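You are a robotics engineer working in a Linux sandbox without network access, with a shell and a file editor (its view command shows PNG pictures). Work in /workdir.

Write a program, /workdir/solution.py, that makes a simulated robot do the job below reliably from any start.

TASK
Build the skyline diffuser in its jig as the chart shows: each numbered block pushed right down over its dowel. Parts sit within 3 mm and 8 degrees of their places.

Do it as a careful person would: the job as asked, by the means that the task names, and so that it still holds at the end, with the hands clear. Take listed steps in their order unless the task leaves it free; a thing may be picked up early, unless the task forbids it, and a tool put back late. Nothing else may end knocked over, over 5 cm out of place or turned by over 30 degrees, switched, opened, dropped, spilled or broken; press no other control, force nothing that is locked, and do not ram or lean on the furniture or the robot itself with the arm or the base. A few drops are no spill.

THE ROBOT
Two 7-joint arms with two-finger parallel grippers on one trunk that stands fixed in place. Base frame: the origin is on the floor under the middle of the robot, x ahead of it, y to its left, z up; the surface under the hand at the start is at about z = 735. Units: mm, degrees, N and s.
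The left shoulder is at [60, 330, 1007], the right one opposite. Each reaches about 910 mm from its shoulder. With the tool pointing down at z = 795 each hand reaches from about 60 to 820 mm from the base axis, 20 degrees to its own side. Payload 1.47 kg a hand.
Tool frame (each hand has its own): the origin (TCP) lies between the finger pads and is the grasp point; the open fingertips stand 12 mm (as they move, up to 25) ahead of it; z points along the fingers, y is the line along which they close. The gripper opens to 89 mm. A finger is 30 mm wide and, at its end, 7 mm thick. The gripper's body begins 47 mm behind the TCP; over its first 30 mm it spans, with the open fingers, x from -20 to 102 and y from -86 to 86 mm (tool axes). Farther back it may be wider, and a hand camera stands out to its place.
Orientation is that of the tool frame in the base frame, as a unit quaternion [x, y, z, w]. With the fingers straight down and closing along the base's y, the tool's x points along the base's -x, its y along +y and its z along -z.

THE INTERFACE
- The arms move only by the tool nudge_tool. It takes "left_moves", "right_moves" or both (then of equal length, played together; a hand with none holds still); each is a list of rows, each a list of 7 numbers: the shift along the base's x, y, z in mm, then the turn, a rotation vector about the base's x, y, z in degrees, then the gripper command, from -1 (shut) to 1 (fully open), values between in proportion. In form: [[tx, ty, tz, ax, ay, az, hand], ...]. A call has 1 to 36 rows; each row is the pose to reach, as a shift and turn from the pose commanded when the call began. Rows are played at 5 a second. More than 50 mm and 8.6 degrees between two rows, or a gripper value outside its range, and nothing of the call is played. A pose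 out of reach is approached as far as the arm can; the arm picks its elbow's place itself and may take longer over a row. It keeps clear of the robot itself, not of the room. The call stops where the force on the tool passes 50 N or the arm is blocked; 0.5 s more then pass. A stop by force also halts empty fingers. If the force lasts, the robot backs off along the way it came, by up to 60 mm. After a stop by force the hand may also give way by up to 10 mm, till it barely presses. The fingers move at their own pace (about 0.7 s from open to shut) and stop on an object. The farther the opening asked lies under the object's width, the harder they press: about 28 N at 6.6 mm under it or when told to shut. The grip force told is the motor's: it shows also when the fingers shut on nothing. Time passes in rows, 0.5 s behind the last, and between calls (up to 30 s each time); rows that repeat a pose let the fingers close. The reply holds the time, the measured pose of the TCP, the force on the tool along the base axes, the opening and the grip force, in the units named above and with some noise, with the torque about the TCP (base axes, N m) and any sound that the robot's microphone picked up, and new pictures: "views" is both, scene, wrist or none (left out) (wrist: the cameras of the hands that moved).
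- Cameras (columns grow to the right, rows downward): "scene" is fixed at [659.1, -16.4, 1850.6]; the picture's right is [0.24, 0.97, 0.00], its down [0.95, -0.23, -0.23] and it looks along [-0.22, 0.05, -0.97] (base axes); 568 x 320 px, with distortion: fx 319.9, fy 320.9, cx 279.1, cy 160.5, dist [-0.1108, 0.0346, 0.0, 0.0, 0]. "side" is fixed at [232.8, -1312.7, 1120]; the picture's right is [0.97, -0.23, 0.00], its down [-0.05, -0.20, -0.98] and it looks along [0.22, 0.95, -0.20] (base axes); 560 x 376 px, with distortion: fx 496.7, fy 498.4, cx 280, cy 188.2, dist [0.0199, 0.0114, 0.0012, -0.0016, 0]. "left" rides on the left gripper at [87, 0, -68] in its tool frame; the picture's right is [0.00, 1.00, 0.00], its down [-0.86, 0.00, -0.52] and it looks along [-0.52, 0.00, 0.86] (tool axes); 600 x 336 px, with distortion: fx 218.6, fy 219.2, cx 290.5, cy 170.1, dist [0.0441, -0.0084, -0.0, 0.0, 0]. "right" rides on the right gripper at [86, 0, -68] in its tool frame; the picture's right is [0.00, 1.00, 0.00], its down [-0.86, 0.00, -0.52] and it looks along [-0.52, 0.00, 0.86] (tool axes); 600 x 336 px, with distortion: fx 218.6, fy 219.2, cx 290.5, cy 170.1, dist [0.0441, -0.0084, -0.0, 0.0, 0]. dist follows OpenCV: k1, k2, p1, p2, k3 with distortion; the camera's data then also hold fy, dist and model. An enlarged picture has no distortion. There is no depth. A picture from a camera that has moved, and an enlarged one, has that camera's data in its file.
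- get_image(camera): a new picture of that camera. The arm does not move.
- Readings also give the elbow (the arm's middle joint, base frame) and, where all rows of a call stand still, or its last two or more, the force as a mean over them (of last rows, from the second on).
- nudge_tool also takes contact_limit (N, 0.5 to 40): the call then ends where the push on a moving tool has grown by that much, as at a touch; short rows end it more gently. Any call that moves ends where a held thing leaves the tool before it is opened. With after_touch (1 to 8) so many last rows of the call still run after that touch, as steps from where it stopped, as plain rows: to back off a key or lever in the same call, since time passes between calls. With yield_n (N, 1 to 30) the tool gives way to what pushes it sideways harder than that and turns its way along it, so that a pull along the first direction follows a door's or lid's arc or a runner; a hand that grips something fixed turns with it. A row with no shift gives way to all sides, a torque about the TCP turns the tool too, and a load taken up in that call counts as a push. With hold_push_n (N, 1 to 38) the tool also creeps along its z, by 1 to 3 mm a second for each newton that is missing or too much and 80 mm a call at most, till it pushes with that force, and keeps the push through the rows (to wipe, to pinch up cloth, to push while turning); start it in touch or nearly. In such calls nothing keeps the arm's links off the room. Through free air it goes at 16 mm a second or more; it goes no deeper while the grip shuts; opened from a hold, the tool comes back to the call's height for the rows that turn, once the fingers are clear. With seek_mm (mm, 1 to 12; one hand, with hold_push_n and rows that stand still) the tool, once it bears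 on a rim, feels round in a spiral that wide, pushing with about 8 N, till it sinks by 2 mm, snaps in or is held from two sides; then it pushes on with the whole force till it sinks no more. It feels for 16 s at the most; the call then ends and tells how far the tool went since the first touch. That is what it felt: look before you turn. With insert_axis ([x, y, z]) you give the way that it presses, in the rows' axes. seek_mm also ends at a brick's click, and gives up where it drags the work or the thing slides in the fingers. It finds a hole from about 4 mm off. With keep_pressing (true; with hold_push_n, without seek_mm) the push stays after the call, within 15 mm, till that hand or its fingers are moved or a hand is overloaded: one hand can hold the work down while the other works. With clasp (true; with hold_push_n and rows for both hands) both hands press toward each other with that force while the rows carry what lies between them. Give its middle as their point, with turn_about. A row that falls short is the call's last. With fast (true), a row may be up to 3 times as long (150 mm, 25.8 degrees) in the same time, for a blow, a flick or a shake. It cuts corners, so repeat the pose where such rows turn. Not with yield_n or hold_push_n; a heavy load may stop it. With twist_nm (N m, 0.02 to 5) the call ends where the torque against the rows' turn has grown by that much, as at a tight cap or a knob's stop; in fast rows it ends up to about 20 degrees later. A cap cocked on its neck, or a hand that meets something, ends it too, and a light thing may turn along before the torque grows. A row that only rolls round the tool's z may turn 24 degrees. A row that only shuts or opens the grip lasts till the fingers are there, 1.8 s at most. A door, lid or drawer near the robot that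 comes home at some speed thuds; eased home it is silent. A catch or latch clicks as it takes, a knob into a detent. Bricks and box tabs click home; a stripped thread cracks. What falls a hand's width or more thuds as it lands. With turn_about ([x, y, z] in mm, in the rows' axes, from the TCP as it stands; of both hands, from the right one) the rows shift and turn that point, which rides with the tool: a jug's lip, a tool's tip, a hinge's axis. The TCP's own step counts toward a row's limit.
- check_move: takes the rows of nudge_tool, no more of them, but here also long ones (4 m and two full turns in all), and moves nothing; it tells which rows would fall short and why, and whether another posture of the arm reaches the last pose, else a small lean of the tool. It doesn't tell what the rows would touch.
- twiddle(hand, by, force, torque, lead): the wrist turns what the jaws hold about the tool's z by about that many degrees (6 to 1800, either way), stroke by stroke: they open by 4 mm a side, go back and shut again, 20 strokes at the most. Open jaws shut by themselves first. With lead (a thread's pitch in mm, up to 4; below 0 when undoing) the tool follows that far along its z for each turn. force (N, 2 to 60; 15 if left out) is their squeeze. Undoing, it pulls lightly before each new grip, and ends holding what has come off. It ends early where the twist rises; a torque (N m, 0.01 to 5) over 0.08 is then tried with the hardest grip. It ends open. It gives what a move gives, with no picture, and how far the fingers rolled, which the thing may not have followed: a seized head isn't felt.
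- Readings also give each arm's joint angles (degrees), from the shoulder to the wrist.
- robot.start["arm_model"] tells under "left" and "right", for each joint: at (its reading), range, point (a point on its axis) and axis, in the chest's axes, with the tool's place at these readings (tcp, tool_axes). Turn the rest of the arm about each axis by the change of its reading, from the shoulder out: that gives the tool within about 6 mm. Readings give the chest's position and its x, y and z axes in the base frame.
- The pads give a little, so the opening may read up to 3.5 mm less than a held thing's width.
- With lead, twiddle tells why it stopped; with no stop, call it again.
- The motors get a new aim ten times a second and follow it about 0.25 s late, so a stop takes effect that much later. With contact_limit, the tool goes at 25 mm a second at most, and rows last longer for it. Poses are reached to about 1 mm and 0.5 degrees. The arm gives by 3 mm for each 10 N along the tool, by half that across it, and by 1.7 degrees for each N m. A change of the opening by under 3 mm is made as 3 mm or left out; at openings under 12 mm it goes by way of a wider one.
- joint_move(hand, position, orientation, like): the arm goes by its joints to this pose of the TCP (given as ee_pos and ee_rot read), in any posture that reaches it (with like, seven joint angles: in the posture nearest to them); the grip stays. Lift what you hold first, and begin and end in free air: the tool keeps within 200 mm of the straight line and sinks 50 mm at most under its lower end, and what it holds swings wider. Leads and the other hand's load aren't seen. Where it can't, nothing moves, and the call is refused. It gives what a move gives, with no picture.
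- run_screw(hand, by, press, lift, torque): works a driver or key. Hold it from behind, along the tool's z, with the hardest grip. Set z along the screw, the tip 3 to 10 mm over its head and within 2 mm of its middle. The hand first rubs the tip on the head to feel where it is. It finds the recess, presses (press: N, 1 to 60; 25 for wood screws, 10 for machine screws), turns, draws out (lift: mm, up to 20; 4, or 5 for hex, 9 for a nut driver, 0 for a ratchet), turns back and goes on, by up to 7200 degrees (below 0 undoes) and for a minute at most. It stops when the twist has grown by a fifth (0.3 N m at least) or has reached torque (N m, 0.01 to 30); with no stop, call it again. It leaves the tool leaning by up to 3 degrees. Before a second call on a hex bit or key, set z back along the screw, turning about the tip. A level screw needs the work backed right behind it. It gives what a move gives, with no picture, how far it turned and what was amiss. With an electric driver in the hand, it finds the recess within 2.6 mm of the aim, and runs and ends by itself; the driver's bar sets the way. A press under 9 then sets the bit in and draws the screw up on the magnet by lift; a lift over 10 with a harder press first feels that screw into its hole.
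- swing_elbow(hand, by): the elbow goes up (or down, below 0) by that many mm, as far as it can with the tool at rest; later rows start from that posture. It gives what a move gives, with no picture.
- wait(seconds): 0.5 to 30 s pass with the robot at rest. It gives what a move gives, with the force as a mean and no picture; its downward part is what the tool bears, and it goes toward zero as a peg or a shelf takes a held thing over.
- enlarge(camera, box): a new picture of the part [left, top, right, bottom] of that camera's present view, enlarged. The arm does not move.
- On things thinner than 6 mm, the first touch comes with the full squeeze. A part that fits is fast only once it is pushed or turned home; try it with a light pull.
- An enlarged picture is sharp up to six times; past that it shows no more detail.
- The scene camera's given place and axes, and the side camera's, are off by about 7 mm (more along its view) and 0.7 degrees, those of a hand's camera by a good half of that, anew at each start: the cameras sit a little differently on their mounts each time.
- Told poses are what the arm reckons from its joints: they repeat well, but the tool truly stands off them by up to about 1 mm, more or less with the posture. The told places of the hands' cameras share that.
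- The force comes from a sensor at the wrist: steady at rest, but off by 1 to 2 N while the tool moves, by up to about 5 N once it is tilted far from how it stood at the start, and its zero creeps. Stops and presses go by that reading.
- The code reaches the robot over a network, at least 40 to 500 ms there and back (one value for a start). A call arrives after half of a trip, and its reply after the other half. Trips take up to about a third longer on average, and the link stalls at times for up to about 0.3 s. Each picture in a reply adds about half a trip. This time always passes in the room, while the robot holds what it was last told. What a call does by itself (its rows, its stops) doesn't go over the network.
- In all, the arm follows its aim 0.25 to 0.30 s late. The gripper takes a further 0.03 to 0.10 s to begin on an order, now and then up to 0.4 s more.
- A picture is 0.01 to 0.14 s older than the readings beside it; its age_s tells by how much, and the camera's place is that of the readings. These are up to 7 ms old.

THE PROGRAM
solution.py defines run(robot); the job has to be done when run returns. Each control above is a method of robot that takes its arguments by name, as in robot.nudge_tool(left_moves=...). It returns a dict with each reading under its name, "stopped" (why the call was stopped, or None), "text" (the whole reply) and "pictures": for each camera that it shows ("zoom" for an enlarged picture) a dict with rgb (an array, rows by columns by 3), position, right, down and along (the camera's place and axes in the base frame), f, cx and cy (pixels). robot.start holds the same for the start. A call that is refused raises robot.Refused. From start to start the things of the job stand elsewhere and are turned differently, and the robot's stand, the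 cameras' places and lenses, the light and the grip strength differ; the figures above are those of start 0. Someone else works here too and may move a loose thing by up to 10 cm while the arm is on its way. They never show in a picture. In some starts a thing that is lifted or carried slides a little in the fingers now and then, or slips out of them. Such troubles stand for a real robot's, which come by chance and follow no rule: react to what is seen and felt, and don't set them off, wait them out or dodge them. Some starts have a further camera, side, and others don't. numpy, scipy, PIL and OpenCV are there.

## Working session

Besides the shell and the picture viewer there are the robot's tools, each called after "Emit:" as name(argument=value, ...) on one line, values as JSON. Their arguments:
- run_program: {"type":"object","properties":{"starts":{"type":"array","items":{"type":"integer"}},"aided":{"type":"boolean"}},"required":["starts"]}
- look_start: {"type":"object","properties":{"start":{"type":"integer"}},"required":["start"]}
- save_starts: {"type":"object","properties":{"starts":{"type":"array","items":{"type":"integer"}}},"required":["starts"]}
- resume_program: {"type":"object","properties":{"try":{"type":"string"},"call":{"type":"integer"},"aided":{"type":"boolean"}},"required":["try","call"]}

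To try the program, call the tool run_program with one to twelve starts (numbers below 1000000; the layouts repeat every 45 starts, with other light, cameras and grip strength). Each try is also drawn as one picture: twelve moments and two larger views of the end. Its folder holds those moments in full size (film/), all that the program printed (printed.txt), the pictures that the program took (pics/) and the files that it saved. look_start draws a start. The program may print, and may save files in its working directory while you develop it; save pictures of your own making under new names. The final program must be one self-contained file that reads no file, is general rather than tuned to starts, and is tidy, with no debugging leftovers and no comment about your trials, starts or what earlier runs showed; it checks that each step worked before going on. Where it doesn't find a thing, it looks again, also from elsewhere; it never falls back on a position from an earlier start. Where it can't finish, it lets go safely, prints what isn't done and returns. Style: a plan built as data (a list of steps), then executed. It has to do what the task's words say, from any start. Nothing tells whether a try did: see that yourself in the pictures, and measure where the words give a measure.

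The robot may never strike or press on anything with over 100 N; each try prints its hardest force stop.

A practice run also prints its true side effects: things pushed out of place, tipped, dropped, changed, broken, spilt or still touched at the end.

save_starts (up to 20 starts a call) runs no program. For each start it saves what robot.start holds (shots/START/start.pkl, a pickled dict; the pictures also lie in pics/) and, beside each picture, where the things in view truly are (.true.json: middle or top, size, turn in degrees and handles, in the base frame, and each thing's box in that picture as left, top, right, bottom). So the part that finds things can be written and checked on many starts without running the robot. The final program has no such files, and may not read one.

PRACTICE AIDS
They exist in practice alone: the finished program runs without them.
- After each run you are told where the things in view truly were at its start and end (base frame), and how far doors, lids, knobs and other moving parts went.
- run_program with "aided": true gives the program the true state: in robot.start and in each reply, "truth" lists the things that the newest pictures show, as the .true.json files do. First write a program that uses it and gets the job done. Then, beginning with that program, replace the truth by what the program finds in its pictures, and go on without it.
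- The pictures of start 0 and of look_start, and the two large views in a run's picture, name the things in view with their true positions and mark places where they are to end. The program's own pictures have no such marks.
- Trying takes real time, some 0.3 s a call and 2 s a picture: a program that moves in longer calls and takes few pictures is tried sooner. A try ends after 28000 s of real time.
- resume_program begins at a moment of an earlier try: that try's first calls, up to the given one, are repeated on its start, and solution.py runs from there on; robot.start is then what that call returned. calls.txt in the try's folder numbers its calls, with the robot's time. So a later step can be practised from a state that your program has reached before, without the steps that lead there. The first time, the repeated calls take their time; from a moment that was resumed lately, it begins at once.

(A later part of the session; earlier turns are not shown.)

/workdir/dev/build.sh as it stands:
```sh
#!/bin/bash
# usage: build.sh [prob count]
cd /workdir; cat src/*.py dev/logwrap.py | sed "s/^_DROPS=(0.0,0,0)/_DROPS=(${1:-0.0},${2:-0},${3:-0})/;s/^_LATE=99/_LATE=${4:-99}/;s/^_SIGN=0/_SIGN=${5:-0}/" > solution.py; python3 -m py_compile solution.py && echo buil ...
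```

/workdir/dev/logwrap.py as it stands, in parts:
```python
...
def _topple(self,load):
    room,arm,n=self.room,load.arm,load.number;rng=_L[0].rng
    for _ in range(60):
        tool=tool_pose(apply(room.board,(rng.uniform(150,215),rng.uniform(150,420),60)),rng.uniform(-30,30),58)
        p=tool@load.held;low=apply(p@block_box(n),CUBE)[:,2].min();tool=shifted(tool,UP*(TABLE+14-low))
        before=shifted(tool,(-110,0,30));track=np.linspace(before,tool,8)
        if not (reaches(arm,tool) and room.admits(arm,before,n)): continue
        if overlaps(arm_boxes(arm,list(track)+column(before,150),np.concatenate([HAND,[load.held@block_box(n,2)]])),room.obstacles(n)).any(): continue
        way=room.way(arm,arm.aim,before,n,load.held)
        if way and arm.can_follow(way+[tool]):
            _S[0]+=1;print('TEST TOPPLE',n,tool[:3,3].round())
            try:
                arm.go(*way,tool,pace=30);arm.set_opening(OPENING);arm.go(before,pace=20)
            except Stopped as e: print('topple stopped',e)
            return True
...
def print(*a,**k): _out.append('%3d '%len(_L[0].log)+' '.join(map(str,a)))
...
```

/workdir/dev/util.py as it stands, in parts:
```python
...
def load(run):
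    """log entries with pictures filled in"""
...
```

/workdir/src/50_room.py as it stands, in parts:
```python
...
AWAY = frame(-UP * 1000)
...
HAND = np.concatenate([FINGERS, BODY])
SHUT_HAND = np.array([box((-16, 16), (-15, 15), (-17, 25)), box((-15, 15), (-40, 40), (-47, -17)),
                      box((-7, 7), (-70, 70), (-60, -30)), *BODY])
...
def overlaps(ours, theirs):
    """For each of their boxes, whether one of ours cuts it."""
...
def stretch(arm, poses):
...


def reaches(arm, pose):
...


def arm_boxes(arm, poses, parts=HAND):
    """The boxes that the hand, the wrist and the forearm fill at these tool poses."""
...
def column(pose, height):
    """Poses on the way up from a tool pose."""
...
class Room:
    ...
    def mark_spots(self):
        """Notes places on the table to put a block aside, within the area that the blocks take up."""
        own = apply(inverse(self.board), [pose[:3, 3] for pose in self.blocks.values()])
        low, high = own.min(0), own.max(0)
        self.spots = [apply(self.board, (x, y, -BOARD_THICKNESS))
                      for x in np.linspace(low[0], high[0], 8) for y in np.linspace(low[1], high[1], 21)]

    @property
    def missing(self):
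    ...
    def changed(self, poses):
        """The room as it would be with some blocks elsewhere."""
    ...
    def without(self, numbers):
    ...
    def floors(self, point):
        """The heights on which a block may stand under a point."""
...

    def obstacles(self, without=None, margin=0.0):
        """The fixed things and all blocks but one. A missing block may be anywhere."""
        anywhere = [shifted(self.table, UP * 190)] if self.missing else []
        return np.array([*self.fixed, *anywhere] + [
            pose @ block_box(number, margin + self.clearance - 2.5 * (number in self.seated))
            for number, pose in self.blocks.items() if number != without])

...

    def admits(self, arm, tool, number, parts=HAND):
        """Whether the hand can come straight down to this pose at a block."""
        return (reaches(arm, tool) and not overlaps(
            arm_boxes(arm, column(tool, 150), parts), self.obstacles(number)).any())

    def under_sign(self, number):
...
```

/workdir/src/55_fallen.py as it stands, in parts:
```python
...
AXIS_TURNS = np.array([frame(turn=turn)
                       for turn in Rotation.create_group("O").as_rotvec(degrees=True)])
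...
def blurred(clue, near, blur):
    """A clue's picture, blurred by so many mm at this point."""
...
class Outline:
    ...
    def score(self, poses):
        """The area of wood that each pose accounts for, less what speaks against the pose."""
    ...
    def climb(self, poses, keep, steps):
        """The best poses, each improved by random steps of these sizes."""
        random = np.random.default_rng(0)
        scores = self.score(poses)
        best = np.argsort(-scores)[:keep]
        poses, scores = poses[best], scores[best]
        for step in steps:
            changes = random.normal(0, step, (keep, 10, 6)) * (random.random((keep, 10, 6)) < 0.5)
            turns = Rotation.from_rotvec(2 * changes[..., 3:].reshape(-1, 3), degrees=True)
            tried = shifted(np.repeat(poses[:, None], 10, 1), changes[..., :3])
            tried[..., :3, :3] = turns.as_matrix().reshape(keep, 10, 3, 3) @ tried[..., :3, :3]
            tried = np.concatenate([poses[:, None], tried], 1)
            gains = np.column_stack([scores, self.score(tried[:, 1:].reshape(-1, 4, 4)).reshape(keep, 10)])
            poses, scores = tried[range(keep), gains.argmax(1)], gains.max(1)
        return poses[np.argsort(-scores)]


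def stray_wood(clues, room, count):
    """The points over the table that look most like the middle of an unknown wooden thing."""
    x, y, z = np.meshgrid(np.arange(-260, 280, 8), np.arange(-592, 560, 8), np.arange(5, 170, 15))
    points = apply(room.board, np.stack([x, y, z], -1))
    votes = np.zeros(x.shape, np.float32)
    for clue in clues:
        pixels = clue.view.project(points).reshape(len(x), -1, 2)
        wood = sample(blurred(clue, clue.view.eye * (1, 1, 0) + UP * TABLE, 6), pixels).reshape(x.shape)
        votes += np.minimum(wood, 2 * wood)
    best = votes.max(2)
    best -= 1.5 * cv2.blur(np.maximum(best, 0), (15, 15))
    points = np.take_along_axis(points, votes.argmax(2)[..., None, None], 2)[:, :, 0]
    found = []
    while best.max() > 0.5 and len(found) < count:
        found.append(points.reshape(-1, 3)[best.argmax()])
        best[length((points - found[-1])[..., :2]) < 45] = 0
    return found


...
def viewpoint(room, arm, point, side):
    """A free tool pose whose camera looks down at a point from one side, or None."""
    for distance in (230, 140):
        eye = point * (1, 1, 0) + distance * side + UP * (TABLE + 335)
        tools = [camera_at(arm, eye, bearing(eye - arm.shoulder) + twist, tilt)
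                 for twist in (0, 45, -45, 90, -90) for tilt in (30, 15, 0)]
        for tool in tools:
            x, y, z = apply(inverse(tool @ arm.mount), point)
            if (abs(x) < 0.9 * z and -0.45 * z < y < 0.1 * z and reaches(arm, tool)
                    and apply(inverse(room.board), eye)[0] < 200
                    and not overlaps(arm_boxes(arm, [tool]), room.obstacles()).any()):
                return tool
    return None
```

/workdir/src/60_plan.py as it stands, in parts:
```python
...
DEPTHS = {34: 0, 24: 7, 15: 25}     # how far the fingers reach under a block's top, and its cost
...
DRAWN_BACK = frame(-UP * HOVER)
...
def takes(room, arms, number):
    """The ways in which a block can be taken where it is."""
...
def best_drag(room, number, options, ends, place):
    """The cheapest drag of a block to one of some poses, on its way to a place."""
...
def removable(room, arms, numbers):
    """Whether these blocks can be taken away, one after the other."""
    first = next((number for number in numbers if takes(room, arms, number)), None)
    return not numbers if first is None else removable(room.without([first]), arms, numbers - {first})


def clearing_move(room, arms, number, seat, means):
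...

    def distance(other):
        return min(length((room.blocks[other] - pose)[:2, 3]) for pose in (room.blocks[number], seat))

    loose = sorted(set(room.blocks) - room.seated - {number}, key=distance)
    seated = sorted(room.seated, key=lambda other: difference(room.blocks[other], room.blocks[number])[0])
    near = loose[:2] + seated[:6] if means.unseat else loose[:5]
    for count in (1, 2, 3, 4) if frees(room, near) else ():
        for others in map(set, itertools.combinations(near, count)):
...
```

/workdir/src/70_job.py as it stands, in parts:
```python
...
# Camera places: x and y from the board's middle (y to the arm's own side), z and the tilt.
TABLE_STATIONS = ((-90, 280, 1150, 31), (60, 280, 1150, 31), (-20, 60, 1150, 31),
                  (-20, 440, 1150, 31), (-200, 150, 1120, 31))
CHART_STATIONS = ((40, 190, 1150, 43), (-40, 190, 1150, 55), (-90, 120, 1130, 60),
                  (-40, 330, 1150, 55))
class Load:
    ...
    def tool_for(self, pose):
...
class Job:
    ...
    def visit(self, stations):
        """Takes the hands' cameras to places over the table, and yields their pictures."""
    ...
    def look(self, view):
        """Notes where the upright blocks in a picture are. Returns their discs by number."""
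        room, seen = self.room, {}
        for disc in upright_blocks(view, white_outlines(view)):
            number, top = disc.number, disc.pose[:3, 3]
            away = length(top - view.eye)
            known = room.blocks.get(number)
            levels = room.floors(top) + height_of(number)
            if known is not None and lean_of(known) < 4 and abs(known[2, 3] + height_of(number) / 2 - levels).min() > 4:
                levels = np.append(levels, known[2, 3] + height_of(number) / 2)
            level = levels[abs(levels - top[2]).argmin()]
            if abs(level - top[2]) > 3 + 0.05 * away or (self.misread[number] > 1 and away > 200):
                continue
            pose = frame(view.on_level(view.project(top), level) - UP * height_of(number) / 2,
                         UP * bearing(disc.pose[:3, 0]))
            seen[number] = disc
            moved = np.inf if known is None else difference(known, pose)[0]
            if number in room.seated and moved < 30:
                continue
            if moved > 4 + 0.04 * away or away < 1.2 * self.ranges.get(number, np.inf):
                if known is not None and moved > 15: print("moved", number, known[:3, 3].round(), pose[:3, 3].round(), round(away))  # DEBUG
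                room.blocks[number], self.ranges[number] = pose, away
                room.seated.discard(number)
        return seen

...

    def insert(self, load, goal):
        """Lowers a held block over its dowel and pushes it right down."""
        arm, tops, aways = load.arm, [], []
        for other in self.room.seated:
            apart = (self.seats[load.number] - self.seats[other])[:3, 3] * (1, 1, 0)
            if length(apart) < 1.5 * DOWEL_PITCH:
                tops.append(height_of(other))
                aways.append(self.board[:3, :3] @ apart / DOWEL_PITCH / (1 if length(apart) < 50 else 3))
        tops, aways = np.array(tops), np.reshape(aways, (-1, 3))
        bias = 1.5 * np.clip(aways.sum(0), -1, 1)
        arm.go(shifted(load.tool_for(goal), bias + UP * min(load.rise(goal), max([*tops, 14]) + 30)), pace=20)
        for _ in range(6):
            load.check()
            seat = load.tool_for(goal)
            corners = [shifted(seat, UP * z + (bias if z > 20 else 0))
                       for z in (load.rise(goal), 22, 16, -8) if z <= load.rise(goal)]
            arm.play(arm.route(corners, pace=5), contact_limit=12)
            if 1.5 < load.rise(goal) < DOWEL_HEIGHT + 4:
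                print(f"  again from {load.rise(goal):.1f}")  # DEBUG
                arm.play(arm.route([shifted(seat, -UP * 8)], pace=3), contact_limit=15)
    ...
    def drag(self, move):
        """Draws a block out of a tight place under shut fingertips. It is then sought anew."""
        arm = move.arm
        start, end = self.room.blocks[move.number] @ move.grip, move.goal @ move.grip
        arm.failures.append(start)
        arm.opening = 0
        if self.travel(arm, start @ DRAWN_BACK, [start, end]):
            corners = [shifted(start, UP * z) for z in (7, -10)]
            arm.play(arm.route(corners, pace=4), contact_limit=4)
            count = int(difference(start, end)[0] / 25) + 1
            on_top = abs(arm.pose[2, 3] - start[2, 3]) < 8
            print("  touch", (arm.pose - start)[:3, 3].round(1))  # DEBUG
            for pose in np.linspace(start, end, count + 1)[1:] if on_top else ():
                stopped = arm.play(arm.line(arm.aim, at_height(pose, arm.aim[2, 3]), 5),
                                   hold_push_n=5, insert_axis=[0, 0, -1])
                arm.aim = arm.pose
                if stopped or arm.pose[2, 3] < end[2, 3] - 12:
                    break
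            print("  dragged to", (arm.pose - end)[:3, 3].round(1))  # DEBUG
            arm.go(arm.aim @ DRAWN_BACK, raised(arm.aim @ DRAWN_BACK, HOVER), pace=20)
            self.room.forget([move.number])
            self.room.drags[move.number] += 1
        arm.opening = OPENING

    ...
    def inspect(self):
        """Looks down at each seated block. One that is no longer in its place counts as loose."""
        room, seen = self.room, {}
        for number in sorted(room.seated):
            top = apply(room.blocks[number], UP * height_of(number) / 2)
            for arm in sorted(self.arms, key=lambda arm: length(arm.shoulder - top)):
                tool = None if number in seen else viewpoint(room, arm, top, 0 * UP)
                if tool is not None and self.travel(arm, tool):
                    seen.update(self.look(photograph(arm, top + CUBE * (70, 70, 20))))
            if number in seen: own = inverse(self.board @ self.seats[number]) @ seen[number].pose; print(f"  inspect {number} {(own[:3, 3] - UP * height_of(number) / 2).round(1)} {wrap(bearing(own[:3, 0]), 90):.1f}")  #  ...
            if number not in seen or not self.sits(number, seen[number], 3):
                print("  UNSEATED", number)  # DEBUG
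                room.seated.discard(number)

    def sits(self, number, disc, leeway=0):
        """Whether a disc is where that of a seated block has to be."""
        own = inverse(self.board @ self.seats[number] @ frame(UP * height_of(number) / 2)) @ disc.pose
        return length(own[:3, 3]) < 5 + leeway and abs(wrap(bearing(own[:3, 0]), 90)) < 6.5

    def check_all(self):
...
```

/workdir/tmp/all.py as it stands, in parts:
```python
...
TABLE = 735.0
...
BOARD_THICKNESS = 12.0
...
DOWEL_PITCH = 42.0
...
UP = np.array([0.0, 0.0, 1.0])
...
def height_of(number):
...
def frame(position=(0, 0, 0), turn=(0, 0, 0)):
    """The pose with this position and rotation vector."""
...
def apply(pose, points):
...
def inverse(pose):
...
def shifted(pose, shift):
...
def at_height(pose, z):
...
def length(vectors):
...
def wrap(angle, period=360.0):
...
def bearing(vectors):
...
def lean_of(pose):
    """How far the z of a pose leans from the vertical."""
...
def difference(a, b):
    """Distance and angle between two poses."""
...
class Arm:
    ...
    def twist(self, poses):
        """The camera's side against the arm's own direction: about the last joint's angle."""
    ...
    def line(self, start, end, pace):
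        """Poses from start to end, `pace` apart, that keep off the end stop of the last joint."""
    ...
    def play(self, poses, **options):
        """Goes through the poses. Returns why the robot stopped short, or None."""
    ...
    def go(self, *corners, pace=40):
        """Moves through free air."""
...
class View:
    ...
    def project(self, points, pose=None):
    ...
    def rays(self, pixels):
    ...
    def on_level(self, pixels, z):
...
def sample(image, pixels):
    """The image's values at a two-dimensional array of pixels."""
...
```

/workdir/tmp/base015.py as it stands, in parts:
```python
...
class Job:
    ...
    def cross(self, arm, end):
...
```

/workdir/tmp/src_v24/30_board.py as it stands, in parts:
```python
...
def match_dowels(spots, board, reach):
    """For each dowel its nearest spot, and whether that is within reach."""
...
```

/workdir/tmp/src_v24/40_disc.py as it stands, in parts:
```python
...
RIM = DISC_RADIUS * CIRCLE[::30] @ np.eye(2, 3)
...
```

```bash
cd /workdir; cat > tmp/t23.py <<'EOF'
import pickle,sys,numpy as np
np.set_printoptions(suppress=True,precision=1,linewidth=220)
for run,a,b in [(126,498,507),(127,584,591),(130,631,640),(131,452,458),(133,506,511),(135,449,453),(135,551,555)]:
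    L=pickle.load(open(f'runs/025_start{run}/log.pkl','rb'));print('==',run)
    for i in range(a,b):
        n,kw,r=L[i]
        if n!='nudge_tool': continue
        rows=kw['left_moves']
        print(i,len(rows),np.array(rows[-1][:3]),{k:v for k,v in kw.items() if 'moves' not in k and k!='views' and k!='insert_axis'},'t',r['t'],r['left_ee_pos'],'F',r['left_ft_force'],'w',r['left_gripper_width'],str(r['stopped'])[:40])
print(L[554][2]['text'])
EOF
python3 tmp/t23.py
```

```text
== 126
498 8 [ 98.7 216.6 -87.4] {} t 732.7 [698.3, 385.5, 879.7] F [0.2, 0.4, -0.1] w 0.0 None
499 26 [ 15.  -23.1 -85. ] {'contact_limit': 4} t 738.2 [713.5, 361.9, 803.8] F [-0.1, 0.7, 0.5] w 0.0 stopped in row 25 (left hand): the force
500 5 [-20.6  -8.9   0. ] {'hold_push_n': 5} t 739.8 [694.7, 353.0, 803.1] F [2.1, 0.4, 4.8] w 0.0 None
501 5 [-22.1  -8.8   0. ] {'hold_push_n': 5} t 741.5 [672.6, 344.9, 802.9] F [1.7, 0.3, 5.5] w 0.0 None
502 5 [-20.4  -9.5   0. ] {'hold_push_n': 5} t 743.1 [651.5, 335.4, 802.7] F [1.4, 0.9, 4.0] w 0.0 None
503 5 [-19.6  -8.9   0. ] {'hold_push_n': 5} t 744.7 [632.1, 326.9, 802.6] F [0.8, 1.4, 4.1] w 0.0 None
504 5 [-20.6  -9.2   0. ] {'hold_push_n': 5} t 746.3 [611.5, 316.8, 802.7] F [1.2, 0.5, 4.5] w 0.0 None
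505 5 [-20.4  -7.9   0. ] {'hold_push_n': 5} t 747.9 [591.0, 309.0, 802.7] F [2.0, 0.0, 5.2] w 0.0 None
506 5 [-20.2  -9.    0. ] {'hold_push_n': 5} t 749.5 [571.7, 300.8, 802.6] F [2.3, 1.5, 4.6] w 0.0 None
== 127
584 7 [-26.5  -8.4 -84.4] {} t 856.0 [789.7, 260.2, 882.8] F [0.0, -0.2, -0.4] w 0.0 None
585 26 [ 22.  -16.1 -85.2] {'contact_limit': 4} t 861.7 [811.2, 244.4, 804.4] F [-0.3, -0.2, 0.1] w 0.0 stopped in row 25 (left hand): the force
586 5 [-22.   -1.5   0. ] {'hold_push_n': 5} t 863.3 [791.1, 242.4, 803.6] F [2.4, -0.1, 4.8] w 0.0 None
587 5 [-24.3  -1.    0. ] {'hold_push_n': 5} t 865.0 [766.6, 241.8, 803.5] F [0.6, 0.0, 3.9] w 0.0 None
588 5 [-22.1  -1.9   0. ] {'hold_push_n': 5} t 866.6 [744.3, 239.4, 803.5] F [0.8, 0.1, 4.5] w 0.0 None
589 5 [-22.1  -1.    0. ] {'hold_push_n': 5} t 868.3 [722.8, 239.3, 803.3] F [2.4, -0.4, 4.2] w 0.0 None
590 5 [-23.   -2.4   0. ] {'hold_push_n': 5} t 869.9 [700.0, 236.3, 803.1] F [2.3, -0.1, 4.3] w 0.0 None
== 130
631 10 [ 75.9 212.3 -89. ] {} t 1159.3 [647.9, 213.1, 878.7] F [-0.6, 0.4, -1.2] w 0.0 None
632 26 [  8.1 -26.2 -85.1] {'contact_limit': 4} t 1165.1 [656.7, 186.9, 803.9] F [-0.8, 0.7, -0.5] w 0.0 stopped in row 25 (left hand): the force
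633 6 [-24.9   4.    0. ] {'hold_push_n': 5} t 1167.3 [634.1, 190.1, 803.1] F [1.6, 0.5, 4.7] w 0.0 None
634 6 [-26.8   4.9   0. ] {'hold_push_n': 5} t 1169.5 [606.8, 195.2, 803.2] F [1.2, 0.2, 4.7] w 0.0 None
635 5 [-23.9   3.9   0. ] {'hold_push_n': 5} t 1171.5 [583.4, 199.6, 802.9] F [2.0, -0.1, 3.8] w 0.0 None
636 6 [-25.    3.6   0. ] {'hold_push_n': 5} t 1173.6 [558.6, 203.0, 802.7] F [2.1, -0.2, 4.2] w 0.0 None
637 6 [-24.7   4.3   0. ] {'hold_push_n': 5} t 1175.7 [534.4, 207.4, 802.8] F [2.4, -0.2, 4.2] w 0.0 None
638 6 [-24.9   3.9   0. ] {'hold_push_n': 5} t 1177.9 [509.3, 210.8, 802.9] F [2.3, -0.4, 4.6] w 0.0 None
639 5 [-24.3   4.6   0. ] {'hold_push_n': 5} t 1179.9 [485.1, 215.9, 802.8] F [2.3, 0.2, 4.1] w 0.0 None
== 131
452 14 [  21.5  158.6 -127.9] {} t 661.3 [700.1, 137.6, 839.9] F [-2.8, 1.1, 2.5] w 0.0 None
453 27 [ 66.2  20.1 -49.9] {'contact_limit': 4} t 666.8 [766.8, 158.3, 802.7] F [-2.5, 1.1, 2.5] w 0.0 stopped in row 25 (left hand): the force
454 5 [-24.4   0.5   0. ] {'hold_push_n': 5} t 668.4 [742.7, 158.4, 799.6] F [-2.7, 0.5, 2.5] w 0.0 None
455 5 [-24.1   1.4   0. ] {'hold_push_n': 5} t 670.0 [717.8, 159.5, 796.0] F [-2.6, 0.9, 2.0] w 0.0 None
456 5 [-22.9   1.4   0. ] {'hold_push_n': 5} t 671.6 [694.7, 161.5, 792.2] F [-2.4, 0.9, 2.6] w 0.0 None
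457 5 [-23.6   0.4   0. ] {'hold_push_n': 5} t 673.2 [671.2, 161.5, 789.2] F [-2.3, 1.1, 2.1] w 0.0 None
== 133
506 10 [ 89.9 234.8 -89.3] {} t 703.9 [711.1, 366.0, 878.6] F [-0.6, -1.9, 0.2] w 0.0 None
507 26 [ 14.3 -23.3 -85.1] {'contact_limit': 4} t 709.2 [725.8, 342.9, 805.6] F [-0.4, -1.6, 0.8] w 0.0 stopped in row 24 (left hand): the force
508 5 [-24.1  -4.4   0. ] {'hold_push_n': 5} t 710.8 [700.5, 338.0, 800.7] F [-1.5, -1.5, 1.3] w 0.0 None
509 5 [-22.4  -3.7   0. ] {'hold_push_n': 5} t 712.4 [679.0, 334.9, 792.8] F [-0.3, -1.9, 0.3] w 0.0 None
510 6 [-24.6  -4.7   0. ] {'hold_push_n': 5} t 714.2 [654.6, 330.3, 780.0] F [0.0, -1.7, 0.2] w 0.0 None
== 135
449 13 [ 80.1 168.1 -88.3] {} t 650.4 [653.8, 132.3, 879.1] F [0.4, -0.2, 0.4] w 0.0 None
450 26 [ 19.9  18.7 -85.1] {'contact_limit': 4} t 655.8 [674.1, 150.2, 806.0] F [0.1, -0.3, 0.8] w 0.0 stopped in row 24 (left hand): the force
451 6 [-24.7   5.    0. ] {'hold_push_n': 5} t 657.6 [648.9, 155.7, 800.0] F [0.5, -0.1, 0.7] w 0.0 None
452 5 [-23.7   3.9   0. ] {'hold_push_n': 5} t 659.2 [625.6, 159.9, 788.1] F [0.4, -0.4, 0.5] w 0.0 None
== 135
551 10 [  35.   168.2 -107.1] {} t 786.9 [609.3, 132.4, 860.5] F [0.1, 0.1, 0.9] w 0.0 None
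552 26 [ 54.8  13.  -66.6] {'contact_limit': 4} t 792.3 [664.0, 145.8, 805.7] F [-0.2, 0.0, 0.8] w 0.0 stopped in row 24 (left hand): the force
553 6 [-24.8   3.8   0. ] {'hold_push_n': 5} t 794.1 [638.8, 148.6, 798.4] F [0.4, 0.0, 1.3] w 0.0 None
554 5 [-24.    5.4   0. ] {'hold_push_n': 5} t 795.8 [614.5, 154.2, 791.4] F [0.2, -0.2, 1.3] w 0.0 None
t: 795.8
left_ee_pos: [614.5, 154.2, 791.4]
left_ee_rot: [0.918, 0.106, 0.379, -0.043]
left_ft_force: [0.2, -0.2, 1.3]
left_torque: [0.05, 0.17, 0.04]
left_gripper_width: 0.0
left_grasp_force: 19.0
left_joint angles: [76.6, 53.3, -67.3, 120.6, -72.1, -15.4, 126.6]
left_elbow: [163.9, 101.0, 1165.8]
right_ee_pos: [330.0, -430.1, 1080.4]
right_ee_rot: [0.991, 0.0, 0.131, 0.002]
right_ft_force: [-0.9, 0.1, -0.3]
right_torque: [0.0, -0.13, 0.02]
right_gripper_width: 58.0
right_grasp_force: 0.2
right_joint angles: [-1.9, -52.1, -14.3, 141.9, -8.6, 74.6, -11.0]
right_elbow: [-139.9, -335.9, 1227.2]
left joints allow a turn about the tool's z of: [340.0, -210.0]
chest position: [0.1, -0.1, 1006.9]
chest axes: [[1.0, 0.0, 0.0], [0.0, 1.0, 0.0], [0.0, 0.0, 1.0]]
```

```bash
cd /workdir; python3 - <<'EOF'
def sub(f,a,b):
    s=open(f).read();assert s.count(a)==1,(f,a,s.count(a));open(f,'w').write(s.replace(a,b))
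f='src/70_job.py'
sub(f,'''            for pose in np.linspace(start, end, count + 1)[1:] if on_top else ():
                stopped = arm.play(arm.line(arm.aim, at_height(pose, arm.aim[2, 3]), 5),
                                   hold_push_n=5, insert_axis=[0, 0, -1])
''','''            for step, pose in enumerate(np.linspace(arm.aim, end, count + 1) if on_top else ()):
                rows = arm.line(arm.aim, at_height(pose, arm.aim[2, 3]), 5) if step else [pose] * 12
                stopped = arm.play(rows, hold_push_n=8, insert_axis=[0, 0, -1])
''')
EOF
grep -h "moved" runs/01[5-9]*/out.txt runs/02*/out.txt | wc -l; grep "moved" runs/01[89]*/out.txt runs/02[01]*/out.txt | cut -c6-140 | head -50
```

```text
13
019_start28/out.txt:211 REFUSED joint_move it found no way there; nothing moved
019_start32/out.txt:118 moved 2 [ 501. -103.  779.] [497. -81. 779.] 492
019_start32/out.txt:124 moved 2 [501. -81. 779.] [498. -92. 767.] 184
020_start35/out.txt:242 REFUSED joint_move it found no way there; nothing moved
```

```bash
cd /workdir; cat > tmp/t24.py <<'EOF'
import pickle,glob,numpy as np
tot=0
for f in sorted(glob.glob('runs/*/log.pkl')):
    try: L=pickle.load(open(f,'rb'))
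    except Exception: continue
    if 'truth' not in L[0][2]: continue
    tot+=1;first={};board=None;gripped=set();done=set()
    for i,(n,kw,r) in enumerate(L):
        if not isinstance(r,dict): continue
        for t in r.get('truth',[]):
            if t['name']=='diffuser board': board=np.array(t['centre'])
            if 'diffuser block' in t['name']:
                k=round((t['size'][2]-20)/10);c=np.array(t['centre'])
                first.setdefault(k,(i,c))
                if k not in gripped and k not in done and np.linalg.norm(c-first[k][1])>8:
                    done.add(k);print(f[5:-8],'call',i,'t',r['t'],'block',k,'first seen',first[k][0],first[k][1],'->',c,'tilt',t.get('tilt'),'own',None if board is None else (c-board)[:2])
        for s in ('left','right'):
            if s+'_ee_pos' in r:
                for k,(j,c) in first.items():
                    if np.linalg.norm((np.array(r[s+'_ee_pos'])-c)[:2])<45 and r[s+'_ee_pos'][2]<2*c[2]-735+15: gripped.add(k)
print(tot)
EOF
python3 tmp/t24.py
```

```text
013_start4 call 52 t 113.9 block 1 first seen 0 [476. 125. 750.] -> [460. 194. 751.] tilt 3 own [-95. 314.]
014_start3 call 59 t 137.3 block 2 first seen 0 [ 612. -167.  755.] -> [ 523. -190.  755.] tilt 0 own [-133. -170.]
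014_start9 call 86 t 169.3 block 4 first seen 0 [ 564. -426.  765.] -> [ 517. -351.  765.] tilt 0 own [ -88. -182.]
019_start25 call 136 t 258.6 block 5 first seen 0 [ 555. -261.  770.] -> [ 494. -282.  770.] tilt 0 own [ -61. -163.]
020_start24 call 58 t 95.3 block 1 first seen 0 [459. 119. 750.] -> [490. 172. 750.] tilt 0 own [-65. 192.]
020_start34 call 246 t 345.6 block 5 first seen 0 [ 617. -313.  770.] -> [ 637. -377.  770.] tilt 0 own [  83. -207.]
020_start38 call 539 t 870.4 block 11 first seen 0 [736. 367. 800.] -> [767. 387. 800.] tilt 0 own [162. 358.]
020_start38 call 539 t 870.4 block 12 first seen 0 [585. 306. 805.] -> [687. 299. 755.] tilt 90 own [ 82. 270.]
020_start38 call 539 t 870.4 block 10 first seen 0 [709. 264. 795.] -> [714. 252. 795.] tilt 0 own [109. 223.]
020_start44 call 173 t 300.6 block 3 first seen 0 [ 562. -471.  760.] -> [ 471. -441.  760.] tilt 0 own [-135. -370.]
022_start100 call 263 t 431.8 block 12 first seen 0 [515.  81. 805.] -> [514. 103. 806.] tilt 2 own [  8. 273.]
022_start103 call 95 t 146.7 block 3 first seen 0 [ 575. -372.  760.] -> [ 552. -294.  760.] tilt 0 own [  -4. -274.]
022_start104 call 61 t 109.1 block 1 first seen 0 [546. 180. 750.] -> [608. 188. 750.] tilt 0 own [-47. 258.]
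023_start117 call 474 t 690.7 block 12 first seen 0 [720. 149. 805.] -> [738. 176. 805.] tilt 1 own [ 32. 196.]
023_start120 call 404 t 670.1 block 12 first seen 0 [510. 147. 805.] -> [522. 147. 805.] tilt 0 own [ 16. 167.]
023_start122 call 219 t 443.5 block 12 first seen 0 [657. 130. 805.] -> [702. 140. 807.] tilt 13 own [146. 159.]
025_start124 call 135 t 209.9 block 5 first seen 0 [ 617. -313.  770.] -> [ 583. -403.  770.] tilt 0 own [  28. -233.]
025_start127 call 76 t 118.2 block 1 first seen 0 [542. 201. 750.] -> [511. 171. 750.] tilt 0 own [-144.  191.]
025_start131 call 92 t 143.5 block 3 first seen 0 [ 509. -430.  760.] -> [ 543. -405.  760.] tilt 0 own [ -63. -385.]
91
```

```bash
cd /workdir; python3 -c "import pyflakes" ; python3 -c "import pycodestyle"; python3 -c "import pylint"; grep -n "" src/*.py | grep -v "# DEBUG" | awk -F: '{l=$0; sub(/^[^:]*:[^:]*:/,"",l); if (length(l)>100) print $1":"$2": "l}'
```

```text
src/30_board.py:55:     matches = [match_dowels(spots, shifted(board, shift), 5) for shift in shifts if length(shift) < 30]
src/40_disc.py:44:     return column + np.clip(0.5 * (before - after) / np.minimum(before - 2 * at + after, -1e-6), -1, 1)
src/40_disc.py:54:         contours, tree = cv2.findContours(mask.astype(np.uint8), cv2.RETR_CCOMP, cv2.CHAIN_APPROX_NONE)
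src/40_disc.py:89:     along = axes[:, 0] * -np.sign(axes[:, 0] @ rays.mean(0)) * np.sqrt((middle - low) / (high - low))
src/50_room.py:113:         """Notes places on the table to put a block aside, within the area that the blocks take up."""
src/50_room.py:117:                       for x in np.linspace(low[0], high[0], 8) for y in np.linspace(low[1], high[1], 21)]
src/50_room.py:157:         return end[0, 3] > np.array(self.spots)[:, 0].min() - 10 and not overlaps(track, edges).any()
src/55_fallen.py:130:             gains = np.column_stack([scores, self.score(tried[:, 1:].reshape(-1, 4, 4)).reshape(keep, 10)])
src/55_fallen.py:142:         wood = sample(blurred(clue, clue.view.eye * (1, 1, 0) + UP * TABLE, 6), pixels).reshape(x.shape)
src/55_fallen.py:186:         pose = outline.climb((poses[:4, None] @ AXIS_TURNS).reshape(-1, 4, 4), 4, np.geomspace(3, 1, 8))[0]
src/60_plan.py:42:                     yield DEPTHS[depth] + abs(tilt - 5) / 4 + 20 * (tilt > 45) + abs(offset) / 5, grip
src/60_plan.py:49:     return (max(abs(arm.twist(tool)) - 90, 0) / 6 + max(abs(stretch(arm, [tool]) - 430) - 130, 0) / 5
src/60_plan.py:141:             if (room.admits(arm, way_in[0], number, SHUT_HAND) and reaches(arm, tool) and not overlaps(
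src/60_plan.py:158:                 and not overlaps(arm_boxes(move.arm, track, SHUT_HAND), room.obstacles(number)).any()):
src/60_plan.py:177:         move = ends and helps(room.changed({number: place})) and best_drag(room, number, options, ends, place)
src/60_plan.py:197:     return not numbers if first is None else removable(room.without([first]), arms, numbers - {first})
src/60_plan.py:206:         return min(length((room.blocks[other] - pose)[:2, 3]) for pose in (room.blocks[number], seat))
src/60_plan.py:209:     seated = sorted(room.seated, key=lambda other: difference(room.blocks[other], room.blocks[number])[0])
src/70_job.py:164:             if known is not None and lean_of(known) < 4 and abs(known[2, 3] + height_of(number) / 2 - levels).min() > 4:
src/70_job.py:186:         for view in self.visit((arm, station) for stations in (TABLE_STATIONS[:2], TABLE_STATIONS[2:])
src/70_job.py:295:         rims = [view.project(seen.pose[:3, 3] + RIM) for view, seen in (above, before, (after, disc))]
src/70_job.py:305:         pitch = np.degrees(np.cross(load.held[:3, 2], (disc.pose if leans else pose)[:3, 2] @ tool[:3, :3])[1])
src/70_job.py:308:         load.held = shifted(held, (load.disc[:3, 3] + rise * tool[2, :3] - apply(held, top)) * (1, 0, 1))
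src/70_job.py:317:                 aways.append(self.board[:3, :3] @ apart / DOWEL_PITCH / (1 if length(apart) < 50 else 3))
src/70_job.py:320:         arm.go(shifted(load.tool_for(goal), bias + UP * min(load.rise(goal), max([*tops, 14]) + 30)), pace=20)
src/70_job.py:467:         own = inverse(self.board @ self.seats[number] @ frame(UP * height_of(number) / 2)) @ disc.poseTraceback (most recent call last):
  File "<string>", line 1, in <module>
    import pyflakes
ModuleNotFoundError: No module named 'pyflakes'
Traceback (most recent call last):
  File "<string>", line 1, in <module>
    import pycodestyle
ModuleNotFoundError: No module named 'pycodestyle'
Traceback (most recent call last):
  File "<string>", line 1, in <module>
    import pylint
ModuleNotFoundError: No module named 'pylint'
```

```bash
cd /workdir; cat > tmp/ed.py <<'EOF'
def sub(f,a,b):
    s=open(f).read();assert s.count(a)==1,(f,a,s.count(a));open(f,'w').write(s.replace(a,b))
EOF
python3 - <<'EOF'
import sys;sys.path.insert(0,'tmp')
from ed import sub
f='src/30_board.py'
sub(f,'''    matches = [match_dowels(spots, shifted(board, shift), 5) for shift in shifts if length(shift) < 30]
''','''    matches = [match_dowels(spots, shifted(board, shift), 5)
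               for shift in shifts if length(shift) < 30]
''')
f='src/40_disc.py'
sub(f,'''    return column + np.clip(0.5 * (before - after) / np.minimum(before - 2 * at + after, -1e-6), -1, 1)
''','''    bend = np.minimum(before - 2 * at + after, -1e-6)
    return column + np.clip(0.5 * (before - after) / bend, -1, 1)
''')
sub(f,'''        contours, tree = cv2.findContours(mask.astype(np.uint8), cv2.RETR_CCOMP, cv2.CHAIN_APPROX_NONE)
''','''        contours, tree = cv2.findContours(np.uint8(mask), cv2.RETR_CCOMP, cv2.CHAIN_APPROX_NONE)
''')
sub(f,'''    along = axes[:, 0] * -np.sign(axes[:, 0] @ rays.mean(0)) * np.sqrt((middle - low) / (high - low))
''','''    toward_eye = axes[:, 0] * -np.sign(axes[:, 0] @ rays.mean(0))
    along = toward_eye * np.sqrt((middle - low) / (high - low))
''')
f='src/50_room.py'
sub(f,'''"""Notes places on the table to put a block aside, within the area that the blocks take up."""''','''"""Notes places to put a block aside, within the area that the blocks take up."""''')
sub(f,'''        self.spots = [apply(self.board, (x, y, -BOARD_THICKNESS))
                      for x in np.linspace(low[0], high[0], 8) for y in np.linspace(low[1], high[1], 21)]
''','''        self.spots = [apply(self.board, (x, y, -BOARD_THICKNESS))
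                      for x in np.linspace(low[0], high[0], 8)
                      for y in np.linspace(low[1], high[1], 21)]
''')
sub(f,'''        return end[0, 3] > np.array(self.spots)[:, 0].min() - 10 and not overlaps(track, edges).any()
''','''        front = np.array(self.spots)[:, 0].min() - 10
        return end[0, 3] > front and not overlaps(track, edges).any()
''')
sub(f,'''    def admits(self, arm, tool, number, parts=HAND):
        """Whether the hand can come straight down to this pose at a block."""
        return (reaches(arm, tool) and not overlaps(
            arm_boxes(arm, column(tool, 150), parts), self.obstacles(number)).any())
''','''    def is_clear(self, arm, poses, number=None, parts=HAND):
        """Whether the hand at these poses keeps off everything but one block."""
        return not overlaps(arm_boxes(arm, poses, parts), self.obstacles(number)).any()

    def admits(self, arm, tool, number, parts=HAND):
        """Whether the hand can come straight down to this pose at a block."""
        return reaches(arm, tool) and self.is_clear(arm, column(tool, 150), number, parts)
''')
f='src/55_fallen.py'
sub(f,'''            tried = np.concatenate([poses[:, None], tried], 1)
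            gains = np.column_stack([scores, self.score(tried[:, 1:].reshape(-1, 4, 4)).reshape(keep, 10)])
''','''            gains = np.column_stack([scores, self.score(tried.reshape(-1, 4, 4)).reshape(keep, 10)])
            tried = np.concatenate([poses[:, None], tried], 1)
''')
sub(f,'''        pixels = clue.view.project(points).reshape(len(x), -1, 2)
        wood = sample(blurred(clue, clue.view.eye * (1, 1, 0) + UP * TABLE, 6), pixels).reshape(x.shape)
''','''        image = blurred(clue, clue.view.eye * (1, 1, 0) + UP * TABLE, 6)
        wood = sample(image, clue.view.project(points).reshape(len(x), -1, 2)).reshape(x.shape)
''')
sub(f,'''        pose = outline.climb((poses[:4, None] @ AXIS_TURNS).reshape(-1, 4, 4), 4, np.geomspace(3, 1, 8))[0]
''','''        turned = (poses[:4, None] @ AXIS_TURNS).reshape(-1, 4, 4)
        pose = outline.climb(turned, 4, np.geomspace(3, 1, 8))[0]
''')
sub(f,'''                    and apply(inverse(room.board), eye)[0] < 200
                    and not overlaps(arm_boxes(arm, [tool]), room.obstacles()).any()):
''','''                    and apply(inverse(room.board), eye)[0] < 200 and room.is_clear(arm, [tool])):
''')
f='src/60_plan.py'
sub(f,'''                    yield DEPTHS[depth] + abs(tilt - 5) / 4 + 20 * (tilt > 45) + abs(offset) / 5, grip
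''','''                    cost = DEPTHS[depth] + abs(tilt - 5) / 4 + 20 * (tilt > 45) + abs(offset) / 5
                    yield cost, grip
''')
sub(f,'''    return (max(abs(arm.twist(tool)) - 90, 0) / 6 + max(abs(stretch(arm, [tool]) - 430) - 130, 0) / 5
            + 100 * failures)
''','''    return (100 * failures + max(abs(arm.twist(tool)) - 90, 0) / 6
            + max(abs(stretch(arm, [tool]) - 430) - 130, 0) / 5)
''')
sub(f,'''            if (room.admits(arm, way_in[0], number, SHUT_HAND) and reaches(arm, tool) and not overlaps(
                    arm_boxes(arm, way_in, SHUT_HAND), room.obstacles(number)).any()):
''','''            if (reaches(arm, tool) and room.admits(arm, way_in[0], number, SHUT_HAND)
                    and room.is_clear(arm, way_in, number, SHUT_HAND)):
''')
sub(f,'''                and not overlaps(arm_boxes(move.arm, track, SHUT_HAND), room.obstacles(number)).any()):
''','''                and room.is_clear(move.arm, [*track, track[-1] @ DRAWN_BACK], number, SHUT_HAND)):
''')
sub(f,'''        move = ends and helps(room.changed({number: place})) and best_drag(room, number, options, ends, place)
        if move:
            return move
''','''        if ends and helps(room.changed({number: place})):
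            move = best_drag(room, number, options, ends, place)
            if move:
                return move
''')
sub(f,'''    first = next((number for number in numbers if takes(room, arms, number)), None)
    return not numbers if first is None else removable(room.without([first]), arms, numbers - {first})
''','''    for number in numbers:
        if takes(room, arms, number):
            return removable(room.without([number]), arms, numbers - {number})
    return not numbers
''')
sub(f,'''    def distance(other):
        return min(length((room.blocks[other] - pose)[:2, 3]) for pose in (room.blocks[number], seat))

    loose = sorted(set(room.blocks) - room.seated - {number}, key=distance)
    seated = sorted(room.seated, key=lambda other: difference(room.blocks[other], room.blocks[number])[0])
''','''    def distance(other):
        return min(length((room.blocks[other] - pose)[:2, 3]) for pose in (start, seat))

    start = room.blocks[number]
    loose = sorted(set(room.blocks) - room.seated - {number}, key=distance)
    seated = sorted(room.seated, key=lambda other: difference(room.blocks[other], start)[0])
''')
f='src/70_job.py'
sub(f,'''            known = room.blocks.get(number)
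            levels = room.floors(top) + height_of(number)
            if known is not None and lean_of(known) < 4 and abs(known[2, 3] + height_of(number) / 2 - levels).min() > 4:
                levels = np.append(levels, known[2, 3] + height_of(number) / 2)
            level = levels[abs(levels - top[2]).argmin()]
            if abs(level - top[2]) > 3 + 0.05 * away or (self.misread[number] > 1 and away > 200):
                continue
            pose = frame(view.on_level(view.project(top), level) - UP * height_of(number) / 2,
                         UP * bearing(disc.pose[:3, 0]))
            seen[number] = disc
            moved = np.inf if known is None else difference(known, pose)[0]
''','''            level = room.top_level(number, top)
            if abs(level - top[2]) > 3 + 0.05 * away or (self.misread[number] > 1 and away > 200):
                continue
            pose = frame(view.on_level(view.project(top), level) - UP * height_of(number) / 2,
                         UP * bearing(disc.pose[:3, 0]))
            seen[number] = disc
            known = room.blocks.get(number, AWAY)
            moved = difference(known, pose)[0]
''')
sub(f,'''if known is not None and moved > 15: print''','''if 15 < moved < 1000: print''')
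sub('src/50_room.py','''    def obstacles(self,''','''    def top_level(self, number, point):
        """The height nearest to a point at which the top of an upright block may be there."""
        levels = self.floors(point) + height_of(number)
        if number in self.blocks and lean_of(self.blocks[number]) < 4:
            known = self.blocks[number][2, 3] + height_of(number) / 2
            if abs(levels - known).min() > 4:
                levels = np.append(levels, known)
        return levels[abs(levels - point[2]).argmin()]

    def obstacles(self,''')
sub(f,'''        for view in self.visit((arm, station) for stations in (TABLE_STATIONS[:2], TABLE_STATIONS[2:])
                               for arm in self.arms[::-1] for station in stations):
''','''        for view in self.visit((arm, station) for stations in TABLE_STATIONS
                               for arm in self.arms[::-1] for station in stations):
''')
sub(f,'''TABLE_STATIONS = ((-90, 280, 1150, 31), (60, 280, 1150, 31), (-20, 60, 1150, 31),
                  (-20, 440, 1150, 31), (-200, 150, 1120, 31))
''','''TABLE_STATIONS = (((-90, 280, 1150, 31), (60, 280, 1150, 31)),
                  ((-20, 60, 1150, 31), (-20, 440, 1150, 31), (-200, 150, 1120, 31)))
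''')
sub(f,'''        rims = [view.project(seen.pose[:3, 3] + RIM) for view, seen in (above, before, (after, disc))]
''','''        rims = [view.project(seen.pose[:3, 3] + RIM)
                for view, seen in (above, before, (after, disc))]
''')
sub(f,'''        pitch = np.degrees(np.cross(load.held[:3, 2], (disc.pose if leans else pose)[:3, 2] @ tool[:3, :3])[1])
        held = frame(turn=(0, pitch, 0)) @ load.held
        rise = on_table * (apply(pose, top)[2] - apply(tool, load.disc[:3, 3])[2])
        load.held = shifted(held, (load.disc[:3, 3] + rise * tool[2, :3] - apply(held, top)) * (1, 0, 1))
''','''        axis = (disc.pose if leans else pose)[:3, 2] @ tool[:3, :3]
        held = frame(turn=(0, np.degrees(np.cross(load.held[:3, 2], axis)[1]), 0)) @ load.held
        rise = on_table * (apply(pose, top)[2] - apply(tool, load.disc[:3, 3])[2])
        middle = load.disc[:3, 3] + rise * tool[2, :3]
        load.held = shifted(held, (middle - apply(held, top)) * (1, 0, 1))
''')
sub(f,'''    def insert(self, load, goal):
        """Lowers a held block over its dowel and pushes it right down."""
        arm, tops, aways = load.arm, [], []
        for other in self.room.seated:
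            apart = (self.seats[load.number] - self.seats[other])[:3, 3] * (1, 1, 0)
            if length(apart) < 1.5 * DOWEL_PITCH:
                tops.append(height_of(other))
                aways.append(self.board[:3, :3] @ apart / DOWEL_PITCH / (1 if length(apart) < 50 else 3))
        tops, aways = np.array(tops), np.reshape(aways, (-1, 3))
        bias = 1.5 * np.clip(aways.sum(0), -1, 1)
        arm.go(shifted(load.tool_for(goal), bias + UP * min(load.rise(goal), max([*tops, 14]) + 30)), pace=20)
''','''    def neighbours(self, number):
        """The heights of the seated blocks around a seat, and the way off from each."""
        tops, aways = [], []
        for other in self.room.seated:
            apart = (self.seats[number] - self.seats[other])[:3, 3] * (1, 1, 0) / DOWEL_PITCH
            if length(apart) < 1.5:
                tops.append(height_of(other))
                aways.append(self.board[:3, :3] @ apart / (1 if length(apart) < 1.2 else 3))
        return np.array(tops), np.reshape(aways, (-1, 3))

    def insert(self, load, goal):
        """Lowers a held block past its neighbours over its dowel, and pushes it right down."""
        arm = load.arm
        tops, aways = self.neighbours(load.number)
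        bias = 1.5 * np.clip(aways.sum(0), -1, 1)
        rise = min(load.rise(goal), max([*tops, 14]) + 30)
        arm.go(shifted(load.tool_for(goal), bias + UP * rise), pace=20)
''')
sub(f,'''    def sits(self, number, disc, leeway=0):
        """Whether a disc is where that of a seated block has to be."""
        own = inverse(self.board @ self.seats[number] @ frame(UP * height_of(number) / 2)) @ disc.pose
        return length(own[:3, 3]) < 5 + leeway and abs(wrap(bearing(own[:3, 0]), 90)) < 6.5
''','''    def sits(self, number, disc):
        """Whether a disc, seen from high above, is where that of a seated block has to be."""
        top = self.board @ self.seats[number] @ frame(UP * height_of(number) / 2)
        own = inverse(top) @ disc.pose
        return length(own[:3, 3]) < 8 and abs(wrap(bearing(own[:3, 0]), 90)) < 6.5
''')
sub(f,"self.sits(number, seen[number], 3)","self.sits(number, seen[number])")
sub('dev/logwrap.py',"if not (reaches(arm,tool) and","if not (lean_of(p)>42 and reaches(arm,tool) and")
EOF
grep -n "" src/*.py | grep -v "# DEBUG" | awk -F: '{l=$0; sub(/^[^:]*:[^:]*:/,"",l); if (length(l)>100) print $1":"$2": "l}'; grep -n "Counter\|contextlib\|copy\.\|QUARTERS\|HANDS" src/*.py | wc -l; grep -h inspect runs/02[2-5]*/out.txt | python3 -c "
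import sys,re,numpy as np
v=np.array([[float(x) for x in re.findall(r'-?\d+\.\d*',l.split('[')[1])] for l in sys.stdin if '[' in l and ' inspect ' in l])
print(len(v),np.percentile(abs(v),[50,95,99,100],axis=0).round(1))"
```

```text
11
305 [[0.8 0.9 0.9 0.4]
 [2.2 2.8 2.5 2.1]
 [2.7 3.5 3.4 5. ]
 [3.  4.  4.1 5.7]]
```

```bash
cd /workdir; export OMP_NUM_THREADS=1; python3 dev/offline.py 3 7 | cut -c1-200; python3 dev/replan.py runs/025_start131/fallen451.pkl runs/025_start135/fallen448.pkl runs/025_start131/fallen729.pkl; python3 dev/fiteval.py 2>&1 | tail -8; dev/build.sh 0.0 0 0 99 2
```

```text
3 [665. -20.] 5s 1l+0/27 2r+15/10 3r+30/36 4r+15/13 5r+15/3 6r+30/16 7r+15/10 8r+15/3 9l+15/13 10l+45/10 11l+45/22 12l+15/3
7 no board
025_start131/fallen451.pkl 10 5s [2d] DRAG10l/47>[426. 176.][-1.  0. -0.] 10r/18>[466. 176.][0. 0. 1.] 10r/3>[617. -39.][0. 0. 1.]
025_start135/fallen448.pkl 10 5s [2d] DRAG10l/26>[429. 193.][-1.   0.1 -0. ] 10r/17>[429. 193.][0. 0. 1.] 10l/1>[517. -40.][0. 0. 1.]
025_start131/fallen729.pkl 10 7s [2d] DRAG10l/15>[661. 221.][-0.9  0.3 -0. ] 10l/2>[661. 221.][-0.7  0.7  0. ] 10l/20>[661. 221.][0. 0. 1.] 10l/3>[617. -39.][0. 0. 1.]
on board 25 found 25 err 50/90/max [1.8 2.8 3.1] >4.5: 0 lean>8: 0 t 0.2
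019_start29/fallen441.pkl 10 False [ 0.9 -1.4 -0.6] -11 ['] shares 0.77 0.00 -0.07']
020_start34/fallen242.pkl 2 False [0.8 0.6 1.6] 78 [' ] shares 0.62 0.07 0.01']
020_start34/fallen347.pkl 2 False [-3.4  3.3  0. ] 0 [' ] shares 0.70 0.07 0.04']
020_start34/fallen466.pkl 2 False [-1.3  0.3  0.1] 83 ['] shares 0.81 0.10 -0.04']
022_start108/fallen384.pkl 9 False [ 0.7 -0.9 -1.2] 12 ['] shares 0.60 0.00 -0.06']
022_start111/fallen317.pkl 6 False [ 0.3 -0.7 -1.1] 57 ['] shares 0.54 0.00 -0.06']
023_start113/fallen483.pkl 9 False [-1.  -0.2 -2.9] 90 ['] shares 0.65 0.00 -0.06']
built
```

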